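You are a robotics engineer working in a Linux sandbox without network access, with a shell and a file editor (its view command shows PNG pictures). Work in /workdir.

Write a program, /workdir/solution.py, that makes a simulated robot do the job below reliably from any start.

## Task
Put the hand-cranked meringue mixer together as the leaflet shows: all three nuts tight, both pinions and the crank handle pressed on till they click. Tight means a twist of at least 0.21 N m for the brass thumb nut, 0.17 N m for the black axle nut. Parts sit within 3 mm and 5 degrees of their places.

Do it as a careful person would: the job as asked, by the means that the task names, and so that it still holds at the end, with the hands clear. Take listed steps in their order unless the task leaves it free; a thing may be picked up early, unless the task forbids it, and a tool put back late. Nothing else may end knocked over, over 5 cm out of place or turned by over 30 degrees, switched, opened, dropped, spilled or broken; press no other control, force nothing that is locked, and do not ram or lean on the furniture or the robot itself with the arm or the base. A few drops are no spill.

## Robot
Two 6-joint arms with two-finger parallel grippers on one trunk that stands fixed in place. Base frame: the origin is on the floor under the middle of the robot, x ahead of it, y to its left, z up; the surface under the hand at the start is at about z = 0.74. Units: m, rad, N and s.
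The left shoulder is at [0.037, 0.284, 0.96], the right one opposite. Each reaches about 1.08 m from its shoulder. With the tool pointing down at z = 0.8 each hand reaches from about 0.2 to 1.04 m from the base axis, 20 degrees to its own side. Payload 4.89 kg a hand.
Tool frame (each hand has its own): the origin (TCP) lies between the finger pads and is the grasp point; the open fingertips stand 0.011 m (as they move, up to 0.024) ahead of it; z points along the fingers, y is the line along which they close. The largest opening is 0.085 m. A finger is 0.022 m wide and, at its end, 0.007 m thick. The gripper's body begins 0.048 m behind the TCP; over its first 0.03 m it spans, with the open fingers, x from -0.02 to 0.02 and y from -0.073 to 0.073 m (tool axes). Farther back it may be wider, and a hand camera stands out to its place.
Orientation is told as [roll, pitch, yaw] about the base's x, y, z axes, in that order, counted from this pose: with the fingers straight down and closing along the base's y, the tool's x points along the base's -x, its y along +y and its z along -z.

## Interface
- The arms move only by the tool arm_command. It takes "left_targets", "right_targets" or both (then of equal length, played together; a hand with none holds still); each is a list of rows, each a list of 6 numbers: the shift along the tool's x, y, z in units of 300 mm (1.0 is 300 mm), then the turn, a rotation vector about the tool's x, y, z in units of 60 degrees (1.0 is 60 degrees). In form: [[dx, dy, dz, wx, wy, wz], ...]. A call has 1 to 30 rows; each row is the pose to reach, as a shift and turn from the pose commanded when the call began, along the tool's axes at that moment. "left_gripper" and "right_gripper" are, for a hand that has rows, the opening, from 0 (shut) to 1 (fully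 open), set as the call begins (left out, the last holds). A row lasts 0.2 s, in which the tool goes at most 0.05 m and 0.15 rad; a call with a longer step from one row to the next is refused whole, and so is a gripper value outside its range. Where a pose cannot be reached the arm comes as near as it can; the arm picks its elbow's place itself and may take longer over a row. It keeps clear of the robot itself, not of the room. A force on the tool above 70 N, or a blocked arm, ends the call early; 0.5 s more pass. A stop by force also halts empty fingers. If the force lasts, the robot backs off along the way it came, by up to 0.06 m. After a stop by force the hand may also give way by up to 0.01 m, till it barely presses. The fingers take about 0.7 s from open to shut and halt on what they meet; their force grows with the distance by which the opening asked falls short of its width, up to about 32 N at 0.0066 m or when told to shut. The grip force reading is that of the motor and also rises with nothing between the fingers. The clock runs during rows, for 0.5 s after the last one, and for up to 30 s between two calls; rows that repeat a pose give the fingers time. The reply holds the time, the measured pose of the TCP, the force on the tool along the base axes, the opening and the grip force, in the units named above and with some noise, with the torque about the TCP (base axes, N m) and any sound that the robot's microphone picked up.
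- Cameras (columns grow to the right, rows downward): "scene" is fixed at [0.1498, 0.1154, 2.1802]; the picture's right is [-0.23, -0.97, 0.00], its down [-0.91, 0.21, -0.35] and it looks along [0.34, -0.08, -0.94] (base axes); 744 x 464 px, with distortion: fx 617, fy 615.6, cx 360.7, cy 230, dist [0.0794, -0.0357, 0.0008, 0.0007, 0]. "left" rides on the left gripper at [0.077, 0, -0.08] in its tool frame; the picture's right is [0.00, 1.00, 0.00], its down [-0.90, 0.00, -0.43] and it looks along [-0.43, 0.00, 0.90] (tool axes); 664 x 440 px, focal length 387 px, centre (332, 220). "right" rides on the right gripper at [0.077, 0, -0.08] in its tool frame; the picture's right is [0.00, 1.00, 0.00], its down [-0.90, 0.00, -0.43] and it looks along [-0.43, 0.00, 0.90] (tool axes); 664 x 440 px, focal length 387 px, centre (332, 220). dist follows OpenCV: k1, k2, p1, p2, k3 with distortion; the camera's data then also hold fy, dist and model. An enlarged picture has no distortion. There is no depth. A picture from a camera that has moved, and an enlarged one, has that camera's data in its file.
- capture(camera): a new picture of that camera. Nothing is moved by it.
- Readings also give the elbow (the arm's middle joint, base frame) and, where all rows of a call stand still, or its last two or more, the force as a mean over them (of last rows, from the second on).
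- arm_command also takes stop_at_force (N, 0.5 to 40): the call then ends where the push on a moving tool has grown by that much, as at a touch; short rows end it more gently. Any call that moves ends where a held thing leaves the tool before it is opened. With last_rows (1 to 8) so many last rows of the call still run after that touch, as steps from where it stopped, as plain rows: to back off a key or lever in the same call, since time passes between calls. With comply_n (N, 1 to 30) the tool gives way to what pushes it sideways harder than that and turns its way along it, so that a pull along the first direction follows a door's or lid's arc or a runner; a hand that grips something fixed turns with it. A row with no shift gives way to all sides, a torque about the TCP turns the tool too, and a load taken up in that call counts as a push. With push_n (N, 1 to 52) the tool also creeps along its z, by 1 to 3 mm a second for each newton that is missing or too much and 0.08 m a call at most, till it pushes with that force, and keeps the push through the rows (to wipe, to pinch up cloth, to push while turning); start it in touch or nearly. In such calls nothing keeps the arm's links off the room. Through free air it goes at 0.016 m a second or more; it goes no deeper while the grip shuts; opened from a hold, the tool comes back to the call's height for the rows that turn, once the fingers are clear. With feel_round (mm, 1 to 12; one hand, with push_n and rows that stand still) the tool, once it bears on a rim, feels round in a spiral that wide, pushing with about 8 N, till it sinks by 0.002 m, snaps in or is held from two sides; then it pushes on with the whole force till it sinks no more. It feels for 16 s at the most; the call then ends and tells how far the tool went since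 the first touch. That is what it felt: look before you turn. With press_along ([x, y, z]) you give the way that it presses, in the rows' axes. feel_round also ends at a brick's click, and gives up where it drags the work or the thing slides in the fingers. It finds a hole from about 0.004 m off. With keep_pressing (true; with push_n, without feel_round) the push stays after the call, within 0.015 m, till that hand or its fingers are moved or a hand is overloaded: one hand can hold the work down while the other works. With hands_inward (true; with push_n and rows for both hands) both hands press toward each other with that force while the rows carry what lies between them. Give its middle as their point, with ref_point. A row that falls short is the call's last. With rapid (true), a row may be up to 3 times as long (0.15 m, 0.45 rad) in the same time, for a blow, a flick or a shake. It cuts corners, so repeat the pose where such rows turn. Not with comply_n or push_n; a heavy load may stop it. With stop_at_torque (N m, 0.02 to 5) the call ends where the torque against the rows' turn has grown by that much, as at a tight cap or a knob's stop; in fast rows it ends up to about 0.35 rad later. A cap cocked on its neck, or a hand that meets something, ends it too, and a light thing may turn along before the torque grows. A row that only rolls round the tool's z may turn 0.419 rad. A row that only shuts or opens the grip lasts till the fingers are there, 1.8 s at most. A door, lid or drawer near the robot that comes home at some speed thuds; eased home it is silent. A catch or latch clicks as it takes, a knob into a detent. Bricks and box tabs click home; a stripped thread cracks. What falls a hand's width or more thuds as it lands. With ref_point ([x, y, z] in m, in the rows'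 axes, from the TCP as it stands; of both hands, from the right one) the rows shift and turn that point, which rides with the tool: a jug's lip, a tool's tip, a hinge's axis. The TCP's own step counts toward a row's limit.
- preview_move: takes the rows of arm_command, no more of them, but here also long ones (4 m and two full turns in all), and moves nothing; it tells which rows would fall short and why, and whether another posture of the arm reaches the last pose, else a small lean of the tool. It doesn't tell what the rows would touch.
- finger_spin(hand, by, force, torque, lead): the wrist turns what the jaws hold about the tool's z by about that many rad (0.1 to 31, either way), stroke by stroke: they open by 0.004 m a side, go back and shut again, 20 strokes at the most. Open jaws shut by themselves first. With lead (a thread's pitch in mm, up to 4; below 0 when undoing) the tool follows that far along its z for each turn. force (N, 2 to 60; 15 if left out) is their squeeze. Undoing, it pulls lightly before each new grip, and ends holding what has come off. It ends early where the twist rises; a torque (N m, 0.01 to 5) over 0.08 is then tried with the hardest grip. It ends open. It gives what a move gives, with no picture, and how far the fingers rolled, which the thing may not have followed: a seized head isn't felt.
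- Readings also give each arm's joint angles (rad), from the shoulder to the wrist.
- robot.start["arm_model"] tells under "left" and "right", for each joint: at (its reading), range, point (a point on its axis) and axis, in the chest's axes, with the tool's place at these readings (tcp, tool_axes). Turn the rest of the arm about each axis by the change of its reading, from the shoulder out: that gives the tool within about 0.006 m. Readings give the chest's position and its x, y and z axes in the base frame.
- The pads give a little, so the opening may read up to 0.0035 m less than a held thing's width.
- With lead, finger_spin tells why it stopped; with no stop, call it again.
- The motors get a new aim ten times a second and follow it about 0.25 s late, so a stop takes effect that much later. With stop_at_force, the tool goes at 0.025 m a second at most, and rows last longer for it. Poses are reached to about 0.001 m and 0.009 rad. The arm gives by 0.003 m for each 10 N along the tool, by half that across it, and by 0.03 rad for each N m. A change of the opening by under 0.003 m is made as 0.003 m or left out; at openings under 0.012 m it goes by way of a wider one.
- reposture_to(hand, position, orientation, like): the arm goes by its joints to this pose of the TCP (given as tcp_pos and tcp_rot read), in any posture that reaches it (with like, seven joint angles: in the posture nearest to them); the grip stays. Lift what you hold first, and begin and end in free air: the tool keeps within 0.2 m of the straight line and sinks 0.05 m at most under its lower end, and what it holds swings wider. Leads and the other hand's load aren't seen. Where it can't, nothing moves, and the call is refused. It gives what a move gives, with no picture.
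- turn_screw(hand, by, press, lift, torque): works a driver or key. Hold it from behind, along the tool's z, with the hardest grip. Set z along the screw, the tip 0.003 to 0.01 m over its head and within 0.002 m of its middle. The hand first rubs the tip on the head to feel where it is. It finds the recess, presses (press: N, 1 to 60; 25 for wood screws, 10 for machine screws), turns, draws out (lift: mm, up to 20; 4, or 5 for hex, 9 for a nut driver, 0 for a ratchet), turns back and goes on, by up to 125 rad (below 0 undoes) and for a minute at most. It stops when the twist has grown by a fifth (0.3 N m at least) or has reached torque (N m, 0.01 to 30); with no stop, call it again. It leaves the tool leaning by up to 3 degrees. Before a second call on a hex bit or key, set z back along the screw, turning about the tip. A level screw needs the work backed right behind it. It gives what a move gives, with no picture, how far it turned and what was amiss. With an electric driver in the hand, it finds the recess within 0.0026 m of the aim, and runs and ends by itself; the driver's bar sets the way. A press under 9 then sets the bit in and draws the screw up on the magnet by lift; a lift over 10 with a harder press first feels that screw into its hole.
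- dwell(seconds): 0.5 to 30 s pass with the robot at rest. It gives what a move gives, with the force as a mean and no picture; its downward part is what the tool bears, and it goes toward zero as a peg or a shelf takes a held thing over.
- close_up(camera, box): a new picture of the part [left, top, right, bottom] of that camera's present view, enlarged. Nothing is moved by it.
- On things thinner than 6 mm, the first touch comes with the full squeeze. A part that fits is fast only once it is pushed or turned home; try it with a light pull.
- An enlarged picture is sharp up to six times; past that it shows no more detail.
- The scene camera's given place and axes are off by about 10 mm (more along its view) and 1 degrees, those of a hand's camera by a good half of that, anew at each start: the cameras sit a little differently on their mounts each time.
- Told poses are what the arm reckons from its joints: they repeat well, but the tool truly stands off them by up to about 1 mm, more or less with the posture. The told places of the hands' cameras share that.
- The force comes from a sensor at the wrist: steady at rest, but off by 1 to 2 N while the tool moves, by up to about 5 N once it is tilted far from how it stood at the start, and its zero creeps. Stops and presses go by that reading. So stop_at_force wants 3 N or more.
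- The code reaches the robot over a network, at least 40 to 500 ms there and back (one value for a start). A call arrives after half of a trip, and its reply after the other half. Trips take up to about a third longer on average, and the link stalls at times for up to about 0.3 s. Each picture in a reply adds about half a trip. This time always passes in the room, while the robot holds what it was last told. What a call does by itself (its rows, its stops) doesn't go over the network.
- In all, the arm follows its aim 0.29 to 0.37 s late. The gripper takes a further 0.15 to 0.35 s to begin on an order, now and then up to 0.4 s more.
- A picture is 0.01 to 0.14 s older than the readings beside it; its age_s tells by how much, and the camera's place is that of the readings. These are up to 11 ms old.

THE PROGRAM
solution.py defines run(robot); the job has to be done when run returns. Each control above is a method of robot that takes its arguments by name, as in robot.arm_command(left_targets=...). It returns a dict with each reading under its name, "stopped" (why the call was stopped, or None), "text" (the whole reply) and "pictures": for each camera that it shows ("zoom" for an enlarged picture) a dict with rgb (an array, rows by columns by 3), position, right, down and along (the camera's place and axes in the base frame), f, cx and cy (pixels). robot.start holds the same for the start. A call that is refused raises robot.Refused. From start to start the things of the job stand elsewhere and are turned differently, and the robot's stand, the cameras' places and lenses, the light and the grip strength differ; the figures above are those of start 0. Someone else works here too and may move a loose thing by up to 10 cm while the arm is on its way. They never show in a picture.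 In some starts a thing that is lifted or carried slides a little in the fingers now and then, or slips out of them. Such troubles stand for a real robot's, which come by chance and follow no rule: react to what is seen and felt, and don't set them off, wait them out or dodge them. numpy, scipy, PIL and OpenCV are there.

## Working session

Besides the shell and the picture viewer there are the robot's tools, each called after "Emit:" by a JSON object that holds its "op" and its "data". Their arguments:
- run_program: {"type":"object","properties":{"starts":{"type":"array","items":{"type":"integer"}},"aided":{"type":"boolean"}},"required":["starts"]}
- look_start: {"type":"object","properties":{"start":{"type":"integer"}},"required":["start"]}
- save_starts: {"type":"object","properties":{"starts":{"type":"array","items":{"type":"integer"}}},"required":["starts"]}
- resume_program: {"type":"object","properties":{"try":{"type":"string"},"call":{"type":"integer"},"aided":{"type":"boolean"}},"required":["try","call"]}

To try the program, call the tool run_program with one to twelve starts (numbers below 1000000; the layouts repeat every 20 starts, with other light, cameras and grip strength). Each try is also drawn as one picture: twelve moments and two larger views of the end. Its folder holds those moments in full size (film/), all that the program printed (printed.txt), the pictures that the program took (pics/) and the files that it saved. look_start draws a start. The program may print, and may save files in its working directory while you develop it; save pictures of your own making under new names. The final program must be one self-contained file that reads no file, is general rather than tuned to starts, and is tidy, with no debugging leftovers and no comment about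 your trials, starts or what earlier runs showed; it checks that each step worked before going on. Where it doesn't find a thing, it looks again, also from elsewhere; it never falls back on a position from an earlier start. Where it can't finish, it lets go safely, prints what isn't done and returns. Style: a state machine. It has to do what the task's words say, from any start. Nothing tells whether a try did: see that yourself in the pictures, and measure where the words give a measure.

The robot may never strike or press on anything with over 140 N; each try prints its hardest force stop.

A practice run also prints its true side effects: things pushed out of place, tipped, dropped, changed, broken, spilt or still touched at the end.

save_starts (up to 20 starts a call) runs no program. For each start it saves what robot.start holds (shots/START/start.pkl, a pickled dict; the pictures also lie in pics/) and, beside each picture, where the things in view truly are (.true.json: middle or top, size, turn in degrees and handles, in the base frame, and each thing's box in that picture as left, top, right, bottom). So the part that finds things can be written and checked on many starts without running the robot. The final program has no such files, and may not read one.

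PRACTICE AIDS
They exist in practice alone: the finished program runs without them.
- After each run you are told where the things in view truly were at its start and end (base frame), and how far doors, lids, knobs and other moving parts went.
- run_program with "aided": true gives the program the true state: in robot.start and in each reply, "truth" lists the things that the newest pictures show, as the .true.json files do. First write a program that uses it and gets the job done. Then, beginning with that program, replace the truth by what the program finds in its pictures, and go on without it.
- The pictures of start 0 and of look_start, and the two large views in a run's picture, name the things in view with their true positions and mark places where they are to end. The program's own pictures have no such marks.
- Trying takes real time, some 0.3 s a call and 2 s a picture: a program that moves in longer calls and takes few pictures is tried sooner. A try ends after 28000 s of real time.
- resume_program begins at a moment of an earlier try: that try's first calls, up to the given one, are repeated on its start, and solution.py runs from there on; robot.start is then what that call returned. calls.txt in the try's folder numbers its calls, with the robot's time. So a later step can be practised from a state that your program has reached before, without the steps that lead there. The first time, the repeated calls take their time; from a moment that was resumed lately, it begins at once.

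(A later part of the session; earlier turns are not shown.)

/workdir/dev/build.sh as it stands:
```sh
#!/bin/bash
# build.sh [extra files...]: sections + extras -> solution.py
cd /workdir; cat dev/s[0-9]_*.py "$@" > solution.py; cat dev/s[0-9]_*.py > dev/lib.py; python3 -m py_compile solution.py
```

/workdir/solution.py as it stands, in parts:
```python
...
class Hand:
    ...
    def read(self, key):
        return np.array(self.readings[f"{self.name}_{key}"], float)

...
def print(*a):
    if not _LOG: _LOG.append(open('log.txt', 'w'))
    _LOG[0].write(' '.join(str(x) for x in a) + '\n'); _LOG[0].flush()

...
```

```bash
cd /workdir && cat dev/s6_find.py
```

```text
# ---------------------------------------------------------------- finding things by their colour

ANY = (-9, 9)
# Log colours against the table's wood: brightness, red over green, green over blue, and redness beyond wood's.
COLOURS = {
    "teal": (ANY, (-9, -0.42), (-0.58, 9), ANY),
    "blue": (ANY, (-9, -0.35), (-9, -0.58), ANY),
    "red": (ANY, (0.36, 9), (-9, 0.15), ANY),
    "brass": (ANY, (-0.2, 0.2), (0.33, 9), ANY),
    "copper": (ANY, (0.07, 9), (-0.06, 9), ANY),
    "brown": ((-9, 0.1), (-0.05, 0.3), (-9, 0.15), (0.06, 9)),
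    "black": ((-9, -0.3), (-0.38, -0.09), (-0.55, -0.12), ANY),
    "pale": ((-0.25, 9), (-0.36, -0.17), (-0.5, -0.24), ANY),
    "steel": (ANY, (-0.38, -0.1), (-0.55, -0.22), ANY),
    "wood": ((-0.6, 0.4), (-0.06, 0.06), (-0.1, 0.1), ANY),
    "pine": ((0.05, 9), (-0.23, -0.1), (-0.24, -0.07), ANY),
}
COLOUR_OF = {"stand": "teal", "bridge": "teal", "bowl": "copper", "ring": "black", "gear": "red", "beater": "pale",
             "handle": "brown", "thumb nut": "brass", "pinion": "blue", "cap nut": "black", "spacer": "pale",
             "washer": "pale"}
CELL = 3 * MM
BOARD = 9 * MM


def tones(rgb):
    red, green, blue = np.moveaxis(np.log(cv2.GaussianBlur(rgb.astype(np.float32), (0, 0), 0.9) + 4), -1, 0)
    return np.stack([(red + green + blue) / 3, red - green, green - blue], -1)


def table_tone(views):
    """The commonest colour in pictures of the work place, which is the table's."""
    seen = np.concatenate([tones(view.rgb)[::4, ::4].reshape(-1, 3) for view in views])
    counts, us, vs = np.histogram2d(seen[:, 1], seen[:, 2], [np.arange(0.18, 0.7, 0.02), np.arange(0.2, 0.9, 0.02)])
    i, j = np.unravel_index(cv2.GaussianBlur(counts, (0, 0), 1).argmax(), counts.shape)
    return np.median(seen[(np.abs(seen[:, 1] - us[i]) < 0.07) & (np.abs(seen[:, 2] - vs[j]) < 0.09)], 0)


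def sample(picture, pixels):
    """The picture's values at the pixels, zero outside it."""
    at = np.clip(pixels, -9, 9999).astype(np.float32)
    return cv2.remap(picture, at.reshape(-1, *at.shape[-2:]), None, cv2.INTER_LINEAR).reshape(at.shape[:-1])


class Sight:
    """A view sorted into colours; open marks where it shows the table top with none of the covers before it."""

    def __init__(self, view, table, covers=()):
        self.view, self.masks = view, {}
        light, u, v = np.moveaxis(tones(view.rgb) - np.float32(table), -1, 0)
        self.tones = light, u, v, u - 0.7 * v
        grid = np.stack(np.meshgrid(*(np.arange(2, n, 4) for n in view.size)), -1)
        hidden = behind_fingers(view, view.camera.p + view.rays(grid).reshape(-1, 3)).reshape(grid.shape[:2])
        hidden = cv2.dilate(cv2.resize(hidden.astype(np.uint8), view.size.tolist()), np.ones((9, 9), np.uint8))
        self.free = 1 - hidden.astype(np.float32)
        self.open = np.zeros_like(self.free)
        top = cv2.erode(np.uint8(self.mask("wood") + self.mask("pine") > 0.5), np.ones((9, 9), np.uint8))
        if top.any():
            cv2.fillConvexPoly(self.open, cv2.convexHull(cv2.findNonZero(top)), 1)
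        self.open *= self.free
        for cover in covers:
            ahead = cover.points[view.depth(cover.points) > 0.03]
            if len(ahead) > 2:
                cv2.fillConvexPoly(self.open, cv2.convexHull(view.project(ahead).astype(np.int32)), 0)

    def mask(self, colour):
        if colour not in self.masks:
            within = [np.clip(np.minimum(tone - low, high - tone) / 0.04 + 0.5, 0, 1)
                      for tone, (low, high) in zip(self.tones, COLOURS[colour])]
            self.masks[colour] = np.prod(within, 0) * self.free
        return self.masks[colour]


@dataclass(eq=False)
class Thing:
    """Something in the work place; margin is how far it may be from where it is thought to be."""
    kind: str
    shape: Shape
    pose: Pose
    margin: float = 0.0

    @property
    def points(self):
        return self.pose(self.shape.skin)

    @property
    def heart(self):
        return self.pose(self.shape.heart)


def find_leaflet(points, table):
    """The leaflet as a tent: the slanted plane through most of the features above the table."""
    points = points[(points[:, 2] > table + 0.025) & (points[:, 2] < table + 0.4)]
    picks = points[np.random.default_rng(0).integers(len(points), size=(300, 3))]
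    normals = unit(np.cross(picks[:, 1] - picks[:, 0], picks[:, 2] - picks[:, 0]))
    near = np.abs(normals @ points.T - np.sum(normals * picks[:, 0], 1)[:, None]) < 4 * MM
    sheet = points[near[np.argmax(near.sum(1) * (np.abs(np.abs(normals[:, 2]) - 0.5) < 0.4))]]
    normal = np.linalg.svd(sheet - sheet.mean(0), full_matrices=False)[2][2]
    back = level(heading(-normal * np.sign(normal[2])))
    across, run = np.cross(back, Z), abs(normal[2]) / norm(normal[:2])
    left, right = np.percentile(sheet @ across, [0.3, 99.7]) + (-0.025, 0.025)
    height = np.percentile(sheet[:, 2], 99.9) + 0.03 - table
    foot = np.mean(sheet @ back - (sheet[:, 2] - table) * run)
    tent = np.array([(0, 0), (height * run + 0.03, 0), (height * run, height)]) / MM
    return Thing("leaflet", Shape(Prism(tent, 0, (right - left) / MM, spacing=8), spacing=8),
                 Pose(back * foot + across * left + Z * table, np.column_stack([back, Z, across])))


def level_grid(low, high, height, cell=CELL):
    plane = np.moveaxis(np.mgrid[low[0]:high[0]:cell, low[1]:high[1]:cell], 0, -1)
    return np.dstack([plane, np.full(plane.shape[:2], height)])


def plan_view(sights, colour, grid):
    """How much each point of a level grid looks like the colour, over all the views that see it."""
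    total, weight = np.zeros(grid.shape[:2], np.float32), np.full(grid.shape[:2], 1.0, np.float32)
    for sight in sights:
        pixels, depth = sight.view.project(grid), np.maximum(sight.view.depth(grid), 0.1)
        trust = sample(sight.open, pixels) / depth ** 3
        total += sample(sight.mask(colour), pixels) * trust
        weight += trust
    return total / weight


def resting_turns(kind):
    """The ways a thing may rest, as lists of rotations that put its colour at one height."""
    shape = SHAPES[kind]
    spins = np.arange(0, shape.period, 0.1) if kind in ("stand", "bridge") else [0]
    ways = [[turn(Z * spin) for spin in spins]]
    if kind in ("handle", "beater"):
        ways.append([turn(Z * spin) @ turn(Y * np.pi / 2) for spin in np.arange(16) * np.pi / 8])
    return ways


def footprint(points):
    """A filter that rewards colour under the points and faults it just around them."""
    half = int(np.abs(points[:, :2]).max() / CELL) + 6
    inside = np.zeros((2 * half + 1,) * 2, np.uint8)
    inside[tuple(np.round(points[:, :2] * 0.96 / CELL + half).astype(int).T)] = 1
    inside = cv2.morphologyEx(inside, cv2.MORPH_CLOSE, np.ones((3, 3), np.uint8))
    near, far = (cv2.dilate(inside, cv2.getStructuringElement(cv2.MORPH_ELLIPSE, (n, n))) for n in (3, 9))
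    return np.float32(inside / inside.sum() - (far - near) / (far - near).sum())


def spot(kind, sights, ground, low, high):
    """Rough poses of whatever looks like this kind between two corners, best first, with their scores."""
    shape, found = SHAPES[kind], []
    bare = sum(plan_view(sights, colour, level_grid(low, high, ground)) for colour in ("wood", "pine", "teal", "copper"))
    on_table = np.clip(cv2.blur(bare, (max(21, int(3.5 * shape.paint_reach / CELL)),) * 2) * 4 - 1, 0, 1)
    for turns in resting_turns(kind):
        height = ground - ((shape.corners - shape.heart) @ turns[0][2]).min()
        grid = level_grid(low, high, height)
        picture = plan_view(sights, COLOUR_OF[kind], grid)
        scores = np.array([cv2.filter2D(picture, -1, footprint((shape.paint - shape.heart) @ R.T),
                                        borderType=cv2.BORDER_CONSTANT) for R in turns])
        best = scores.max(0) * on_table
        for i, j in np.argwhere((best > 0.12) & (best >= cv2.dilate(best, np.ones((7, 7), np.uint8)))):
            R = turns[scores[:, i, j].argmax()]
            found.append((float(best[i, j]), Pose(grid[i, j] - R @ shape.heart, R)))
    kept = []
    for score, pose in sorted(found, key=lambda f: -f[0]):
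        if all(norm((pose(shape.heart) - other(shape.heart))[:2]) > shape.paint_reach for _, other in kept):
            kept.append((score, pose))
    return kept


def directions(count):
    """Evenly spread directions, from straight up to straight down."""
    up = np.linspace(1, -1, count)
    return np.array([level(2.39996 * k) * np.sqrt(1 - z * z) + Z * z for k, z in enumerate(up)])


def trial_poses(kind, guess, sights):
    """The few poses near a guess whose silhouettes match the part's colour best."""
    shape, heart = SHAPES[kind], guess(SHAPES[kind].heart)
    if shape.paint_reach < 0.04:
        turns = [swing(Z, axis) for axis in directions(120)]
    else:
        turns = [guess.R] + [turn(level(k * np.pi / 4) * tilt) @ guess.R for k in range(8) for tilt in (0.12, 0.24)]
    cell, half, slack = max(1.2 * MM, shape.paint_reach / 24), 30, 9
    shifts = np.mgrid[-6:7, -6:7, -6:7].reshape(3, -1).T * cell
    scores = np.zeros((len(turns), len(shifts)))
    for sight in sights:
        view = sight.view
        centre, zoom = view.project(heart), cell * view.f / max(view.depth(heart), 0.05)
        grid = np.moveaxis(np.mgrid[-half - slack:half + slack + 1, -half - slack:half + slack + 1], 0, -1)[..., ::-1]
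        gain = cv2.blur(sight.mask(COLOUR_OF[kind]) - 0.4 * sight.free, (int(zoom) | 1,) * 2)
        patch = sample(gain, centre + grid * zoom)
        lookup = (view.project(heart + shifts)[None] - centre) / zoom + slack
        for k, R in enumerate(turns):
            cells = np.round((view.project(heart + (shape.paint - shape.heart) @ R.T) - centre) / zoom).astype(int)
            figure = np.zeros((2 * half + 1,) * 2, np.float32)
            figure[tuple(np.clip(cells + half, 0, 2 * half).T[::-1])] = 1
            figure = cv2.blur(cv2.morphologyEx(figure, cv2.MORPH_CLOSE, np.ones((3, 3))), (3, 3)) ** 2
            scores[k] += sample(cv2.matchTemplate(patch, figure, cv2.TM_CCORR), lookup)[0]
    poses = []
    for k in np.argsort(-scores.max(1)):
        if all(angle_between(turns[k][:, 2], pose.axis) > (0.5 if len(turns) > 20 else 0.1) for pose in poses):
            poses.append(Pose(heart + shifts[scores[k].argmax()] - turns[k] @ shape.heart, turns[k]))
    return poses[:5]


def turned_to_pin(pose, sights):
    """The gear's pose, turned about its axis till the crank pin's top is on bare steel."""
    top = lift(circle(2 * MM, 8, (CRANK * MM, 0)), SHAPES["gear"].height)
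    poses = [pose.spun(a) for a in np.arange(0, 2 * np.pi, 0.015)]
    points = np.array([p(top) for p in poses])
    steel = sum(sample(cv2.blur(s.mask("steel"), (5, 5)), s.view.project(points)) for s in sights).mean(1)
    return poses[int(np.argmax(steel))]


def best_spin(shape, pose, evidence, spans=(2, 1.2, 0.7), spring=None):
    """The best fit over the phases of a shape's teeth or lobes."""
    spins = np.arange(3) * shape.period / 3 if 0 < shape.period < 1 else [0]
    return max((fit_shape(shape, start, evidence, spans, None if spring is None else (start, spring))
                for start in map(pose.spun, spins)), key=lambda fit: fit.support)


def with_colour(fit, kind, sights, evidence):
    """The fit, with the share of the part's visible paint that has the right colour."""
    paint = SHAPES[kind].paint
    points = fit.pose(paint[np.random.default_rng(0).integers(len(paint), size=500)])
    shares = np.concatenate([sample(sight.mask(COLOUR_OF[kind]), sight.view.project(points)[None])[0][seen]
                             for sight, seen in zip(sights, (e.visible(points) for e in evidence))])
    fit.colour = float(shares.mean()) if len(shares) else 0.0
    return fit


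def refit(kind, pose, sight, screens, spring):
    """The pose of a thing that should be close to the given one, from a single view; the gear may have gone round."""
    evidence = [Evidence(sight.view, None, screens)]
    fit = best_spin(SHAPES[kind], pose, evidence, (3, 2, 1.2, 0.7), spring)
    if kind == "gear":
        turned = best_spin(SHAPES[kind], turned_to_pin(fit.pose, [sight]), evidence, (2, 1.2, 0.7), spring)
        fit = turned if turned.support > fit.support + 0.02 else fit
    return with_colour(fit, kind, [sight], evidence)


def fit_in_hand(kind, pose, sight):
    """The pose of a part between the pads, where it may have slid or swivelled."""
    shape, tool, evidence = SHAPES[kind], sight.view.tool, [Evidence(sight.view)]
    pads, closing = tool(Z * pad_middle(sight.view.opening)), tool.R[:, 1]

    def fitted(start, spans=(3, 2, 1.2, 0.7)):
        axes = np.column_stack([unit(np.cross(closing, start.axis)), closing, start.axis])
        spin = 0.03 if kind == "bridge" else 0.2
        spring = stiffness((0.003, 0.0015, 0.003), (0.04, 0.12, spin), axes, pads - start.p)
        return with_colour(best_spin(shape, start, evidence, spans, spring), kind, [sight], evidence)

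    best = max(fitted(pose), fitted(pose, (1.2, 0.7)), key=lambda fit: fit.support)
    if best.support < 0.7:
        turns = [turn(closing * swivel) for swivel in (0, -0.15, 0.15, -0.4, 0.4)]
        starts = [pose.turned_about(pads, R).shifted(-Z * drop) for R in turns for drop in (0, 0.003, 0.007)]
        slid = max(map(fitted, starts), key=lambda fit: fit.support - 0.3 * angle_between(fit.pose.axis, pose.axis))
        best = slid if slid.support > best.support + 0.1 + 0.3 * angle_between(slid.pose.axis, pose.axis) else best
    if kind.endswith("nut"):
        body = shape.solids[0]
        flipped = fitted(best.pose @ Pose(Z * (body.low + body.high), turn(X * np.pi)))
        best = flipped if flipped.support > best.support + 0.08 else best
    return best


def bore_merit(pose, sights):
    """For the blind nut: whether a dark bore shows where this pose has its underside face a camera."""
    merit = 0.0
    for sight in sights:
        if unit(pose.p - sight.view.camera.p) @ pose.axis > 0.5:
            rings = np.array([pose(lift(circle(radius * MM, 12), 0)) for radius in (2, 7.5)])
            bore, face = np.median(sample(sight.tones[0], sight.view.project(rings)), 1)
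            merit += 6 * np.clip(face - bore - 0.2, -0.2, 0.3)
    return merit


def identify(kind, guess, sights, screens=(), polish=2):
    """The pose of a part near a rough guess, however it lies."""
    shape = SHAPES[kind]
    coloured = [Evidence(s.view, s.mask(COLOUR_OF[kind]), screens) for s in sights]
    plain = [Evidence(s.view, None, screens) for s in sights]

    def refined(pose):
        pose = fit_shape(shape, pose, coloured, (6, 4, 3) if shape.paint_reach > 0.04 else (3, 2)).pose
        return best_spin(shape, turned_to_pin(pose, sights) if kind == "gear" else pose, plain)

    def merit(fit):
        return fit.merit + (bore_merit(fit.pose, sights) if kind == "cap nut" else 0)

    best = max(map(refined, [guess] + trial_poses(kind, guess, sights)), key=merit)
    for _ in range(polish):
        if 0.5 < best.support < 0.85:
            starts = [best.pose.turned_about(best.pose(shape.heart), turn(level(k * np.pi / 3) * 0.25)) for k in range(6)]
            best = max([best, *map(refined, starts)], key=merit)
    if kind.endswith("nut"):
        body = shape.solids[0]
        flipped = best_spin(shape, best.pose @ Pose(Z * (body.low + body.high), turn(X * np.pi)), plain)
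        best = max(best, flipped, key=merit)
    return with_colour(best, kind, sights, plain)


def recognise(kind, guess, sights, screens=(), polish=2):
    """The fit of this kind near the guess, or None where the other of spacer and washer fits better."""
    fit = identify(kind, guess, sights, screens, polish)
    rival = {"spacer": "washer", "washer": "spacer"}.get(kind)
    if fit.likely and rival:
        start = Pose(fit.pose(SHAPES[kind].heart) - SHAPES[rival].heart)
        if identify(rival, start, sights, screens, 0).merit > fit.merit:
            return None
    return fit


def best_sights(sights, points, count):
    """The views that show most of the points, and from nearest."""
    def worth(sight):
        return np.sum(sample(sight.open, sight.view.project(points)[None]) / sight.view.depth(points).clip(0.1) ** 2)
    return sorted(sights, key=worth, reverse=True)[:count]
```

```bash
cd /workdir && sed -n 1,270p dev/s7_plan.py
```

```text
# ---------------------------------------------------------------- the work place

RIM = 0.035
SEARCH_ORDER = ("bridge", "bowl", "ring", "gear", "beater", "handle", "thumb nut", "pinion", "cap nut", "spacer",
                "washer")


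def standing(pose):
    """The pose with its tilt taken out."""
    return Pose(pose.p, turn(Z * heading(pose.R[:, 0])))


class Bench:
    """What is known to be on the table: fittings, the mixer so far (the stand first) and loose parts."""

    def __init__(self, table):
        self.table, self.leaflet, self.area = table, None, np.array([(0.2, -0.85), (1.12, 0.85)])
        self.fittings, self.mixer, self.loose, self.bare = [], [], [], np.zeros((0, 3))
        self.refuted = []

    @property
    def things(self):
        return [thing for thing in (self.leaflet, *self.fittings, *self.mixer, *self.loose) if thing]

    def screens(self, eyes, target, radius, without=()):
        """The things that may stand between a camera and a ball round the target."""
        def between(thing):
            points = thing.points[::3] - target
            for line in (unit(eye - target) for eye in eyes):
                if np.any((points @ line > -radius / 2) & (norm(np.cross(points, line)) < radius)):
                    return True
            return False
        return [t for t in self.things if t.kind not in ("board", "leaflet") and t not in without and between(t)]

    def move_mixer(self, old, new):
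        """Shifts and turns the whole mixer as one of its places went from old to new."""
        change = standing(new) @ standing(old).inv
        for thing in self.mixer:
            thing.pose = change @ thing.pose

    def find_edges(self, sights):
        """How far the table top reaches; there may be walls beyond."""
        grid = level_grid(*self.area, self.table, 0.005)
        wood = cv2.morphologyEx(np.uint8(plan_view(sights, "wood", grid) > 0.6), cv2.MORPH_OPEN, np.ones((9, 9)))
        if not wood.any():
            raise Lost("the table is not to be seen")
        seen = grid[wood > 0, :2]
        self.area = np.array([(self.area[0, 0], seen[:, 1].min()), seen.max(0)])

    def take_stock(self, sights, wanted, seat):
        """Finds the stand, the boards and the wanted loose parts; one may also be on its seat, at that height."""
        self.loose = []
        self.find_stand(sights)
        self.find_boards(sights)
        for kind in SEARCH_ORDER:
            for ground in self.grounds() + [seat] * (kind in wanted[:1]):
                missing = wanted.count(kind) - sum(thing.kind == kind for thing in self.loose)
                if missing:
                    self.loose += self.find_parts(kind, missing, sights, ground)
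        grid = level_grid((0.32, -0.56), (0.8, 0.56), self.table, 0.01)
        wood = cv2.erode(cv2.blur(plan_view(sights, "wood", grid), (3, 3)), np.ones((9, 9)), borderValue=0)
        tops = [t.pose(level_grid((-0.1, -0.1), (0.11, 0.11), BOARD, 0.02)) for t in self.fittings if t.kind == "board"]
        self.bare = np.concatenate([grid[::2, ::2][wood[::2, ::2] > 0.5], *(top.reshape(-1, 3) for top in tops)])

    def grounds(self):
        """Heights that a loose part may rest on: the table and the boards, then the ledges of the mixer."""
        ledges = {"bowl": 6, "bridge": 8, "gear": 8}
        return [self.table + BOARD / 2] + [t.pose.p[2] + ledges[t.kind] * MM for t in self.mixer if t.kind in ledges]

    def find_stand(self, sights):
        """Finds the stand where it was or where its colour shows; the rest of the mixer goes along with it."""
        shape, fits = SHAPES["stand"], []
        spotted = [pose for _, pose in spot("stand", sights, self.table, *self.area)[:2]]
        for guess in [thing.pose for thing in self.mixer[:1]] + [p if p.R[0, 0] > 0 else p.spun(np.pi) for p in spotted]:
            change = standing(guess) @ standing(self.mixer[0].pose).inv if self.mixer else None
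            screens = [Thing(t.kind, t.shape, change @ t.pose) for t in self.mixer[1:]]
            evidence = [Evidence(s.view, None, screens) for s in best_sights(sights, guess(shape.corners), 4)]
            prior = guess, stiffness(0.01, (0.003, 0.003, 0.1))
            fits.append(fit_shape(shape, guess, evidence, (8, 5, 3, 2, 1.2), prior))
        fit = max(fits, key=lambda f: f.merit, default=None)
        if fit is None or fit.support < 0.5:
            raise Lost("the stand is not to be seen")
        self.mixer = self.mixer or [Thing("stand", shape, standing(fit.pose), 0.5 * MM)]
        self.move_mixer(self.mixer[0].pose, fit.pose)
        self.table = float(fit.pose.p[2])

    def find_boards(self, sights):
        """The two boards as the largest patches of pine; one of them carries the beaters' cups."""
        pine = np.uint8(plan_view(sights, "pine", level_grid(*self.area, self.table + BOARD)) > 0.5)
        patches = cv2.findContours(cv2.morphologyEx(pine, cv2.MORPH_OPEN, np.ones((3, 3))), cv2.RETR_EXTERNAL,
                                   cv2.CHAIN_APPROX_SIMPLE)[0]
        self.fittings, cups = [], []
        for patch in sorted(patches, key=cv2.contourArea)[-2:]:
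            middle, _, angle = cv2.minAreaRect(np.float32(patch[:, 0, ::-1] * CELL + self.area[0]))
            pose = Pose([*middle, self.table], turn(Z * wrap(np.radians(angle), np.pi / 2)))
            self.fittings.append(Thing("board", SHAPES["board"], pose, 0.5 * MM))
            cups.append([self.fit_cup(Pose(pose(at)), sights) for at in CUPS])
        for fit in max(cups, key=lambda pair: pair[0].support + pair[1].support, default=[]):
            self.fittings.append(Thing("cup", SHAPES["cup"], fit.pose, 1 * MM))

    @staticmethod
    def fit_cup(pose, sights):
        evidence = [Evidence(s.view) for s in best_sights(sights, pose(SHAPES["cup"].corners), 3)]
        return fit_shape(SHAPES["cup"], pose, evidence, (4, 3, 2), (pose, stiffness((0.003, 0.003, 0.0005), 0.002)))

    def find_parts(self, kind, count, sights, ground):
        """The count likeliest parts of a kind; places that a close look has refuted come last."""
        shape, found, colour = SHAPES[kind], [], COLOUR_OF[kind]
        for score, guess in spot(kind, sights, ground, self.area[0] + RIM, self.area[1] - RIM)[:count + 4]:
            if score < 0.2 or sum(worth > 0.75 + 0.5 * score for worth, _ in found) >= count:
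                break
            if self.taken(guess(shape.heart), colour, [thing for _, thing in found]):
                continue
            views = best_sights(sights, guess(shape.paint[::10]), 3)
            screens = self.screens([s.view.camera.p for s in views], guess(shape.heart), shape.paint_reach)
            fit = recognise(kind, guess, views, screens, 1)
            if fit and fit.likely and fit.pose(shape.corners)[:, 2].min() > self.table - 7 * MM:
                thing = Thing(kind, shape, fit.pose, 2.5 * MM)
                refuted = sum(k == kind and norm(place - thing.heart) < 0.015 for k, place in self.refuted)
                found.append((fit.support + 0.5 * score - 0.4 * refuted, thing))
        parts = []
        for _, thing in sorted(found, key=lambda f: -f[0]):
            if len(parts) < count and not self.taken(thing.heart, colour, parts):
                parts.append(thing)
        return parts

    def taken(self, point, colour, more):
        """Whether a known thing of a like colour is already there."""
        alike = {"brown": ("brown", "copper", "red")}.get(colour, (colour,))
        return any(norm(t.points - point).min() < 9 * MM or norm(t.heart - point) < 0.05 * (t.kind == "bowl")
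                   for t in self.things + more if COLOUR_OF.get(t.kind) in alike)

    def neighbours(self, part):
        """Small loose parts close to this one that have only been seen from afar."""
        return [t for t in self.loose if t is not part and t.margin > 1 * MM and t.shape.paint_reach < 0.03
                and norm(part.points - t.heart).min() < t.shape.paint_reach + 0.03]

    def free_spots(self, hand, part, near):
        """Bare places with room for the part: roomy ones, close to a point and to the hand, come first."""
        others = np.concatenate([t.points[::7, :2] for t in self.things if t is not part and t.kind != "board"])
        rooms = np.array([norm(others - place[:2]).min() for place in self.bare]) - part.shape.paint_reach
        costs = (norm(self.bare[:, :2] - near[:2]) + 0.7 * norm(self.bare[:, :2] - (0.55, 0.25 * hand.side))
                 - 2 * np.minimum(rooms, 0.12))
        spots = []
        for k in np.argsort(costs):
            if rooms[k] > 0.04 and all(norm(self.bare[k] - other) > 0.07 for other in spots):
                spots.append(self.bare[k])
        return spots[:6]


# ---------------------------------------------------------------- keeping clear

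FAR = 0.02
CEILING = 1.1
MAP = 0.01


def gripper_boxes(opening, shut):
    """Low and high corners, in x, |y| and z of the tool, of boxes round the gripper as it shuts."""
    half, tip = opening / 2 / MM, fingertip(shut) / MM
    return np.moveaxis(np.array([
        [(-11, shut / 2 / MM, tip - 38), (11, half + 7.5, tip)], [(-8, half, tip - 45), (8, half + 13.5, tip - 6)],
        [(-19, half - 2, tip - 62), (19, half + 33, tip - 36)], [(-9, half, -50), (9, max(60, half + 33), -28)],
        [(-20, -9, -100), (20, 73, -47)], [(-38, -9, -190), (38, 38, -100)],
        [(-55, -9, -120), (0, 17, -78)], [(0, -9, -125), (99, 16, -82)]], np.float32) * MM, 1, 0)


def box_distance(points, low, high):
    outside = np.maximum(low - points, points - high)
    return norm(np.maximum(outside, 0)) + np.minimum(outside.max(-1), 0)


def cheapest_path(risk, levels, first, last):
    """The cells from first to last across a map, where each step costs by its length and risk and by its climb."""
    cells = np.arange(risk.size).reshape(risk.shape)
    pairs = [(cells[:-1], cells[1:], 1), (cells[:, :-1], cells[:, 1:], 1),
             (cells[:-1, :-1], cells[1:, 1:], 1.4), (cells[:-1, 1:], cells[1:, :-1], 1.4)]
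    a, b, lengths = np.concatenate([[p.ravel(), q.ravel(), np.full(p.size, length)] for p, q, length in pairs], 1)
    a, b = a.astype(int), b.astype(int)
    costs = lengths * (risk.flat[a] + risk.flat[b]) / 2 + np.abs(levels[a] - levels[b])
    before = dijkstra(sparse.csr_matrix((costs, (a, b)), (risk.size,) * 2), False, last, True)[1]
    path = [first]
    while path[-1] != last:
        path.append(before[path[-1]])
    return path


def parking(hand):
    return Pose([0.36, hand.side * 0.4, 1.02], tool_axes())


class Obstacles:
    """The things that one arm has to keep clear of."""

    def __init__(self, hand, bench, things):
        self.hand, self.table = hand, bench.table
        self.bowls = [thing.pose.p for thing in things if thing.kind == "bowl"]
        self.inward = np.array([Z, -X, Y, -Y])
        self.bounds = np.array([bench.table, -bench.area[1, 0] + 0.01, bench.area[0, 1] + 0.01, -bench.area[1, 1] + 0.01])
        clouds = [thing.points for thing in things] or [np.full((1, 3), 9.0)]
        self.points = np.concatenate(clouds).astype(np.float32)
        self.owners = np.repeat(np.arange(len(clouds)), [len(cloud) for cloud in clouds])
        self.margins = np.array([thing.margin for thing in things] or [0])
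        self.tall = self.points[self.points[:, 2] > self.table + 0.012][::5]

    def gaps(self, tool, opening, shut=None, load=None):
        """The gripper's and its load's distance to each thing and to table and walls, then the arm's to all."""
        low, high = gripper_boxes(opening, opening if shut is None else shut)
        local = (self.points - np.float32(tool.p)) @ np.float32(tool.R)
        folded = np.column_stack([local[:, 0], np.abs(local[:, 1]), local[:, 2]])
        near = np.all((folded > low.min(0) - FAR) & (folded < high.max(0) + FAR), 1)
        gaps = np.full(len(self.margins), FAR)
        np.minimum.at(gaps, self.owners[near], box_distance(folded[near, None], low, high).min(1))
        ways = (self.inward @ tool.R)[:, None]
        extents = np.minimum(low * ways, high * ways)[..., ::2].sum(2) - high[:, 1] * np.abs(ways[..., 1])
        inmost = self.inward @ tool.p + extents.min(1)
        if load:
            inside = load.pose.inv(local)
            if load.kind != "bridge":
                inside[:, 0], inside[:, 1] = norm(inside[:, :2]), 0
            near = np.all((inside > load.shape.low - FAR) & (inside < load.shape.high + FAR), 1)
            np.minimum.at(gaps, self.owners[near], box_distance(inside[near], load.shape.low, load.shape.high))
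            inmost = np.minimum(inmost, ((tool @ load.pose)(load.shape.corners) @ self.inward.T).min(0))
        return np.append(gaps - self.margins, [min(*(inmost - self.bounds), FAR), self.arm_gap(tool)])

    def arm_gap(self, tool):
        solved = self.hand.linkage.solve(tool, 0.02)
        if solved is None or abs(solved[0]) > self.hand.linkage.roll_limit - 0.15:
            return -1.0
        elbow, forearm_end, knuckle, wrist, _, forward = solved[1]
        links = [(tool.p - tool.axis * 0.17, wrist - tool.axis * 0.02), (knuckle, wrist + forward * 0.02),
                 (knuckle, forearm_end), (forearm_end, elbow)]
        other_hand = parking(self.hand).p[:2] * (1, -1)
        gaps = [wrist[0] - 0.27, norm(wrist[:2] - other_hand) - 0.25]
        for start, end in links:
            along = np.clip((self.tall - start) @ (end - start) / norm(end - start) ** 2, 0, 1)
            gaps.append(norm(self.tall - start - along[:, None] * (end - start)).min(initial=1) - 0.065)
            gaps.append((np.array([start, end]) @ self.inward.T - self.bounds - (0.075, 0.055, 0.055, 0.055)).min())
        return min(FAR, *gaps)

    def crowding(self, *arguments):
        """A cost that grows as the gaps close, and is infinite at a touch."""
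        gaps = self.gaps(*arguments)
        return np.inf if gaps.min() < 0.3 * MM else float(2 * np.sum(np.maximum(1 - gaps / (9 * MM), 0) ** 2))

    def can_reach(self, goal, load):
        with suppress(Trouble):
            return self.gaps(goal, self.hand.opening, None, load).min() > 0.012 and bool(self.route(goal, load))
        return False

    def overhead(self, pose, height):
        """A pose within reach over this one; if need be, upright and nearer to the robot."""
        upright, home = swing(pose.axis, -Z) @ pose.R, unit((self.hand.linkage.base - pose.p) * (1, 1, 0))
        options = [Pose([*pose.p[:2], height] + home * pull, R)
                   for pull, R in ((0, pose.R), (0, upright), (0.06, upright), (0.12, upright))]
        return next((option for option in options if self.arm_gap(option) > 0.005), options[0])

    def floor(self, corner, size, turns, load):
        """For each cell of a map, the lowest height at which the tool and its load clear all, turned in these ways."""
        ground = np.full(size, self.table)
        cells = np.round((self.points[:, :2] - corner) / MAP).astype(int)
        inside = np.all((cells >= 0) & (cells < size), 1)
        np.maximum.at(ground, tuple(cells[inside].T), self.points[inside, 2])
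        body = np.concatenate([np.mgrid[tuple(slice(a, b, 9j) for a, b in zip(*box))].reshape(3, -1).T * (1, s, 1)
                               for box in zip(*gripper_boxes(*[self.hand.opening] * 2)) for s in (1, -1)] + [load.points])
        body = np.concatenate([body @ R.T for R in turns])
        half = int(np.abs(body[:, :2]).max() / MAP) + 1
        hang = np.full((2 * half + 1,) * 2, -1.0)
```

```bash
cd /workdir && sed -n 271,540p dev/s7_plan.py
```

```text
        np.maximum.at(hang, tuple(half - np.round(body[:, :2] / MAP).astype(int).T), -body[:, 2])
        return ndimage.grey_dilation(ndimage.grey_dilation(ground, 5), structure=hang, mode="nearest")

    def low_way(self, start, goal, load):
        """Corners of a way on which a load would not fall far, nor into the bowl; None if there is none."""
        turning = self.hand.line(start, Pose(start.p, goal.R)) or self.hand.line(Pose(goal.p, start.R), goal)
        if turning is None:
            return None
        turns = [start.R] + [pose.R for pose in turning]
        corner = np.minimum(start.p, goal.p)[:2] - 0.3
        size = tuple(np.ceil((np.abs(goal.p - start.p)[:2] + 0.6) / MAP).astype(int))
        floor = self.floor(corner, size, turns[::2] + [goal.R], load).ravel()
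        places = corner + MAP * np.indices(size).reshape(2, -1).T
        risk = 1 + (floor - floor.min()) / 0.05 + 9 * (places[:, 0] < 0.38)
        for bowl in self.bowls:
            risk += 8 * (norm(places + (goal.R @ load.heart - bowl)[:2]) < 0.07)
        first, last = (np.argmin(norm(places - pose.p[:2])) for pose in (start, goal))
        path = cheapest_path(risk.reshape(size), 2 * floor / MAP, first, last)
        way = ndimage.uniform_filter1d(places[path], 3, axis=0, mode="nearest")
        way[0], way[-1] = start.p[:2], goal.p[:2]
        heights = ndimage.maximum_filter1d(floor[path], 3) + 0.018
        heights[[0, -1]] = np.maximum(heights[[0, -1]], (start.p[2], goal.p[2]))
        heights = np.minimum(np.maximum.accumulate(heights), np.maximum.accumulate(heights[::-1])[::-1])
        blend = Slerp(np.linspace(0, 1, len(turns)), Rotation.from_matrix(turns))
        corners = []
        for k in (*range(0, len(way) - 1, 2), len(way) - 1):
            height = heights[max(k - 2, 0):k + 3].max()
            corners.append(Pose([*way[k], height], blend(k / max(len(way) - 1, 1)).as_matrix()))
        return corners

    def ways(self, start, goal, load):
        """The corners of ways to try: straight if it is near, low down for a load, else up, across and down."""
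        if norm(goal.p - start.p) < 0.12:
            yield [], [], []
        if load and norm((goal.p - start.p)[:2]) > 0.03 and (way := self.low_way(start, goal, load)):
            yield way[:1], way[1:], []
        lowest = max(start.p[2], goal.p[2], self.table + 0.17)
        for detour in ([], [(0.5, (start.p[1] + goal.p[1]) / 2)]):
            for z in np.arange(lowest, max(CEILING, lowest + MM), 0.02):
                near = [pose.shifted(Z * min(0.05, z - pose.p[2])) for pose in (start, goal)]
                near = [raised if self.arm_gap(raised) > 0 else pose for raised, pose in zip(near, (start, goal))]
                across = [*(Pose([*xy, z], tool_axes()) for xy in detour), self.overhead(goal, z)]
                yield [near[0], self.overhead(start, z)], across, [near[1]]

    def route(self, goal, load=None, step=0.04):
        """The legs of a clear way to the goal, as lists of rows; long legs come to rest at their ends."""
        start, opening = self.hand.pose, self.hand.opening
        first, last = (self.gaps(pose, opening, None, load) - 2.5 * MM for pose in (start, goal))

        def legs(corners, needs):
            found = []
            for a, b, needed in zip(corners, corners[1:], needs):
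                rows = self.hand.line(a, b, step)
                if not rows or any(np.any(self.gaps(row, opening, None, load) < needed) for row in rows):
                    return None
                if norm(a.p - b.p) > 0.1 * MM or len(rows) > 1 or (b is goal and not found):
                    found.append(rows + [b] * bool(a is start or b is goal or norm(a.p - b.p) > 0.03))
            return found

        for room in (0.011, 0.005):
            leaving, arriving = np.minimum(first, room), np.minimum(last, room)
            crossing = np.append(np.full(len(first) - 1, room), min(first[-1], last[-1], 0.0))
            for up, across, down in self.ways(start, goal, load):
                needs = [leaving] * len(up) + [crossing] * len(across) + [arriving] * (len(down) + 1)
                if found := legs([start, *up, *across, *down, goal], needs if up else [np.minimum(leaving, arriving)]):
                    return found
        raise Trouble(f"no clear way for the {self.hand.name} hand to {goal.p.round(3)}")


def lookouts(bench, hand, thing):
    """Two tool poses from which the camera sees a thing aslant, from different sides."""
    obstacles, target = Obstacles(hand, bench, bench.things), thing.pose(thing.shape.middle)
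    others = np.concatenate([t.points[::3] for t in bench.things if t is not thing and t.kind != "board"]) - target
    options = []
    for yaw in np.arange(-6, 7) * 0.42:
        R = tool_axes(yaw)
        line = R @ (np.sin(0.48), 0, -np.cos(0.48))
        for distance in np.arange(max(0.28, 3.1 * thing.shape.reach), 0.42, 0.03):
            tool = Pose(target + line * distance - R @ hand.mount.p, R)
            if tool.p[2] < CEILING and obstacles.gaps(tool, FULL_OPENING).min() > 0.015:
                aside = norm(np.cross(others[others @ line > thing.shape.reach / 2], line)).min(initial=1)
                options.append((3 * max(1 - aside / (thing.shape.reach + 3 * MM), 0) + 3 * distance, yaw, tool))
                break
    pairs = [(a[0] + b[0] + 0.1 * abs(a[1] + b[1]) + 0.6 * abs(b[1] - a[1] - 1.68), a[2], b[2])
             for a, b in itertools.combinations(options, 2) if 0.8 < b[1] - a[1] < 3.2]
    if not pairs:
        return None
    return sorted(min(pairs, key=lambda pair: pair[0])[1:], key=lambda t: norm(rotvec(t.R @ hand.pose.R.T)))


# ---------------------------------------------------------------- choosing grasps

@dataclass(frozen=True)
class Grip:
    """Where a part is pinched (mm): its width over a band of heights, the fingertips' height, the offset of a wall.

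    A part that is held by a flared wall tips by the flare (rad) as the pads close on it. A thin part's band
    reaches above it, because the fingers feel their way down to the ground beside it.
    """
    width: float
    band: tuple
    tip: float
    offset: float = 0.0
    flare: float = 0.0
    steepest: float = 1.2
    reversible: bool = False
    thin: bool = False


STEEPEST = 1.3
GRIPS = {
    "ring": Grip(9.5, (4, 16), 6, 46.2, steepest=0.3),
    "bowl": Grip(4, (58, 76), 57, 60, flare=0.048, steepest=0.1),
    "bridge": Grip(9, (0.7, 8), 0.7, steepest=0.3),
    "thumb nut": Grip(29, (4, 14), 3, steepest=0.55),
    "beater": Grip(8, (89.5, 98), 89.3),
    "pinion": Grip(23, (2, 13), 2, reversible=True),
    "spacer": Grip(21, (2, 13), 2, reversible=True),
    "gear": Grip(24, (10, 22), 10, steepest=0.55),
    "washer": Grip(22, (0, 8), -2.5, steepest=0.3, reversible=True, thin=True),
    "cap nut": Grip(25, (2, 11), 2.5, steepest=0.55),
    "handle": Grip(22.5, (40, 51), 37),
}


@dataclass
class Grasp:
    """A way to take a part: the tool's pose, the part's pose to go with it, and the opening to come in with."""
    cost: float
    tool: Pose
    part: Pose
    opening: float
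    style: tuple

    @property
    def held(self):
        return self.tool.inv @ self.part


def pitch_of(held):
    """How far the tool leans when the part that it holds is upright."""
    return float(np.arctan2(held.axis[0], -held.axis[2]))


def yaw_cost(R):
    return 0.12 * abs(heading(np.cross(R[:, 1], Z)))


def finger_places(grip, pitch):
    """Fingertip places (height, depth past it) at which the pads cover enough of the band, with their costs."""
    middle, heights = np.mean(grip.band), np.linspace(*grip.band, 21)
    for rise in np.array([0, 1.7, 3.5, 6]) * (1 if abs(pitch) < 1.8 else -1):
        for depth in {middle - grip.tip, 3.0} if abs(pitch) > 0.5 else {middle - grip.tip}:
            above = heights - middle - rise
            share = np.mean((np.abs(above * np.sin(pitch)) < 10) & (depth + above * np.cos(pitch) > 0))
            if share > 0.5:
                yield (middle + rise) * MM, depth * MM, 2.5 * (1 - share) + 0.12 * abs(rise) + 0.3 * (depth == 3)


def grasps(thing):
    """All the ways to pinch a part from above or aslant, cheapest first."""
    grip, found = GRIPS[thing.kind], []
    poses = [thing.pose] + [thing.pose @ Pose(Z * thing.shape.height, turn(X * np.pi))] * grip.reversible
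    for pose in poses:
        closing = unit(np.cross(Z, pose.axis)) if abs(pose.axis[2]) < 0.998 else unit(np.cross(pose.axis, X))
        frame = Pose(pose.p, np.column_stack([np.cross(closing, pose.axis), closing, pose.axis]))
        frame, spins = (pose, 2) if thing.kind == "bridge" else (frame, 24)
        for spin, pitch in itertools.product(np.arange(spins) * 2 * np.pi / spins, np.radians(np.arange(-144, 145, 9))):
            R = frame.R @ tool_axes(spin, pitch)
            lean = angle_between(R[:, 2], -Z)
            if lean > 1.2 or abs(R[2, 1]) > 0.45:
                continue
            cost = 1.5 * abs(pitch) + 0.3 * (abs(pitch) > 0.01) + lean ** 2 + 2 * abs(R[2, 1]) + yaw_cost(R)
            for (height, depth, shallow), offset, (play, tight) in itertools.product(
                    finger_places(grip, pitch), {grip.offset, -grip.offset}, ((14, 0), (8, 0.4))):
                pad = frame.spun(spin)([0, offset * MM, height])
                tool = Pose(pad + R[:, 2] * (depth - fingertip(grip.width * MM)), R)
                style = (pitch, height, depth, offset, spin if thing.shape.period > 6 else None)
                found.append(Grasp(cost + shallow + tight, tool, pose, (grip.width + play) * MM, style))
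    return sorted(found, key=lambda grasp: grasp.cost)


def release_opening(kind):
    return (GRIPS[kind].width + 11) * MM


def best_setting(obstacles, kind, tools, rise):
    """Of the tool poses that set a part down, the one with most room on its way in: (cost, pose)."""
    best = (np.inf, None)
    for tool in sorted(tools, key=lambda t: yaw_cost(t.R)):
        cost = yaw_cost(tool.R) + 0.8 * max(-tool.R[2, 0], 0)
        for up in (0, rise / 2, rise):
            if cost < best[0]:
                cost += obstacles.crowding(tool.shifted(Z * up), release_opening(kind)) * (0.25 if up else 1)
        best = min(best, (cost, tool), key=lambda b: b[0])
    return best


def lined_up(tool, load, seat):
    """The tool pose nearest to this one that has the held part on its seat."""
    if load.shape.period > 6:
        return seat @ load.pose.inv
    R = swing(tool.R @ load.pose.axis, seat.axis) @ tool.R
    return Pose(seat.p - R @ load.pose.p, R)


def resting(R, load, place, height):
    """The tool pose nearest to these axes that has the part over a place, upright or on its side."""
    axis = R @ load.pose.axis
    R = swing(axis, Z if axis[2] > 0.7 else unit(axis * (1, 1, 0))) @ R
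    part = Pose(R=R) @ load.pose
    return Pose(np.append(place[:2] - part(load.shape.heart)[:2], height - part(load.shape.corners)[:, 2].min()), R)


def tool_turns(lean):
    return [tool_axes(yaw, lean) for yaw in np.arange(-8, 8) * np.pi / 8]


def onto_seat(obstacles, load, seat, rise):
    """The best tool pose that has the held part on its seat: (cost, pose)."""
    pitch = pitch_of(load.pose)
    if abs(pitch) > GRIPS[load.kind].steepest or pitch < -0.55:
        return np.inf, None
    turns = tool_turns(pitch)[:1 if load.shape.period > 6 else None]
    return best_setting(obstacles, load.kind, [lined_up(Pose(R=R), load, seat) for R in turns], rise)


def onto_table(obstacles, load, spots):
    """The best tool pose that has the held part on the table, upright if it can be, else on its side: (cost, pose).

    The top of a lying part must not point away from the arm, whose wrist cannot roll far enough to stand it up then.
    """
    pitch, best = pitch_of(load.pose), (np.inf, None)
    for lean, extra in ((pitch, 3), (pitch - np.sign(pitch) * np.pi / 2, 7)):
        for rank, place in enumerate(spots):
            if abs(lean) < STEEPEST and extra + 0.15 * rank < best[0]:
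                away = level(heading(place - obstacles.hand.linkage.base))
                tools = [resting(R, load, place, place[2]) for R in tool_turns(lean) if R @ load.pose.axis @ away < 0.4]
                cost, tool = best_setting(obstacles, load.kind, tools, 0.04)
                best = min(best, (cost + extra + 0.15 * rank, tool), key=lambda b: b[0])
    return best


def plan_grasp(bench, hand, thing, seat, rise, spots, shuffle):
    """The cheapest grasp that takes a part to its seat, or else closer to upright on the table: (cost, grasp)."""
    around = Obstacles(hand, bench, [t for t in bench.things if t is not thing])
    itself = Obstacles(hand, Bench(0.0), [Thing(thing.kind, thing.shape, thing.pose)])
    width, onward, best = GRIPS[thing.kind].width * MM, {}, (np.inf, None)
    for grasp in grasps(thing):
        if grasp.cost >= best[0]:
            break
        cost = grasp.cost + shuffle() + onward.get(grasp.style, 0)
        for obstacles, back, shut in ((itself, 0, None), (around, 0, width), (around, 0.045, None)):
            if cost < best[0]:
                cost += obstacles.crowding(grasp.tool.shifted(-grasp.tool.axis * back), grasp.opening, shut) / 2 ** bool(back)
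        if cost < best[0] and grasp.style not in onward:
            load = Thing(thing.kind, thing.shape, grasp.held)
            onward[grasp.style] = onto_seat(around, load, seat, rise)[0]
            if onward[grasp.style] > 3 and cost + 3 < best[0]:
                onward[grasp.style] = min(onward[grasp.style], onto_table(around, load, spots)[0])
            cost += onward[grasp.style]
        best = min(best, (cost, grasp), key=lambda b: b[0])
    return best
```

```bash
cd /workdir && dev/build.sh && awk 'length>120{print FILENAME":"FNR": "$0}' dev/s[0-9]_*.py; cat > dev/a.py <<'E'
import ast,re,collections
src=open('/workdir/solution.py').read(); t=ast.parse(src)
names=[]
for n in ast.walk(t):
    if isinstance(n,(ast.FunctionDef,ast.ClassDef)): names.append(n.name)
for n in t.body:
    if isinstance(n,ast.Assign):
        for x in ast.walk(n.targets[0]):
            if isinstance(x,ast.Name): names.append(x.id)
    if isinstance(n,(ast.Import,ast.ImportFrom)):
        names+= [a.asname or a.name for a in n.names]
for n in ast.walk(t):
    if isinstance(n,ast.Attribute) and isinstance(n.ctx,ast.Store): names.append(n.attr)
for n in sorted(set(names)):
    c=len(re.findall(r'\b'+n+r'\b',src))
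    if c<2: print('unused',n)
E
python3 dev/a.py; python3 -m pyflakes solution.py 2>&1 | head; cat dev/ed.py
```

```text
dev/s2_cam.py:96:     wide = keep & (norm(np.array([v.tool.p for v in views])[first] - np.array([v.tool.p for v in views])[second]) > 0.06)
dev/s3_shape.py:83:                  np.tile(Z, (len(self.heights), 1)), np.tile([*across * s, 0], (len(self.heights), 1))) for s in (1, -1)]
dev/s6_find.py:149:     bare = sum(plan_view(sights, colour, level_grid(low, high, ground)) for colour in ("wood", "pine", "teal", "copper"))
dev/s6_find.py:291:             starts = [best.pose.turned_about(best.pose(shape.heart), turn(level(k * np.pi / 3) * 0.25)) for k in range(6)]
dev/s7_plan.py:76:         for guess in [thing.pose for thing in self.mixer[:1]] + [p if p.R[0, 0] > 0 else p.spun(np.pi) for p in spotted]:
dev/s7_plan.py:201:         self.bounds = np.array([bench.table, -bench.area[1, 0] + 0.01, bench.area[0, 1] + 0.01, -bench.area[1, 1] + 0.01])
dev/s7_plan.py:267:                                for box in zip(*gripper_boxes(*[self.hand.opening] * 2)) for s in (1, -1)] + [load.points])
dev/s7_plan.py:525:                 cost += obstacles.crowding(grasp.tool.shifted(-grasp.tool.axis * back), grasp.opening, shut) / 2 ** bool(back)
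dev/s8_job.py:166:         if norm(hand.load.heart - hand.taken(part.shape.heart)) > 3 * MM or hand.load.pose.axis @ hand.taken.axis < 0.997:
dev/s8_job.py:297:             cost, grasp = plan_grasp(self.bench, hand, self.part, self.seat_pose(step.rest + 1.5), step.entry * MM, spots,
dev/s8_job.py:420:         tool = self.come_down_on(nut, nut.pose.p + Z * (4 * MM + fingertip(opening - 0.011) - fingertip(opening)), opening)
unused __call__
unused __matmul__
unused advance
unused carry
unused check
unused find
unused give_up
unused on_plane
unused park
unused pick
unused press
unused recover
unused survey
unused tighten
python3.13: No module named pyflakes
def sub(f,a,b,n=1):
    s=open(f).read(); assert s.count(a)>=1,(f,a[:60]); assert n==0 or s.count(a)==n,(f,a[:60],s.count(a)); open(f,'w').write(s.replace(a,b))
def between(f,a,b,new):
    s=open(f).read(); i=s.index(a); j=s.index(b,i+1); open(f,'w').write(s[:i]+new+s[j:])
```

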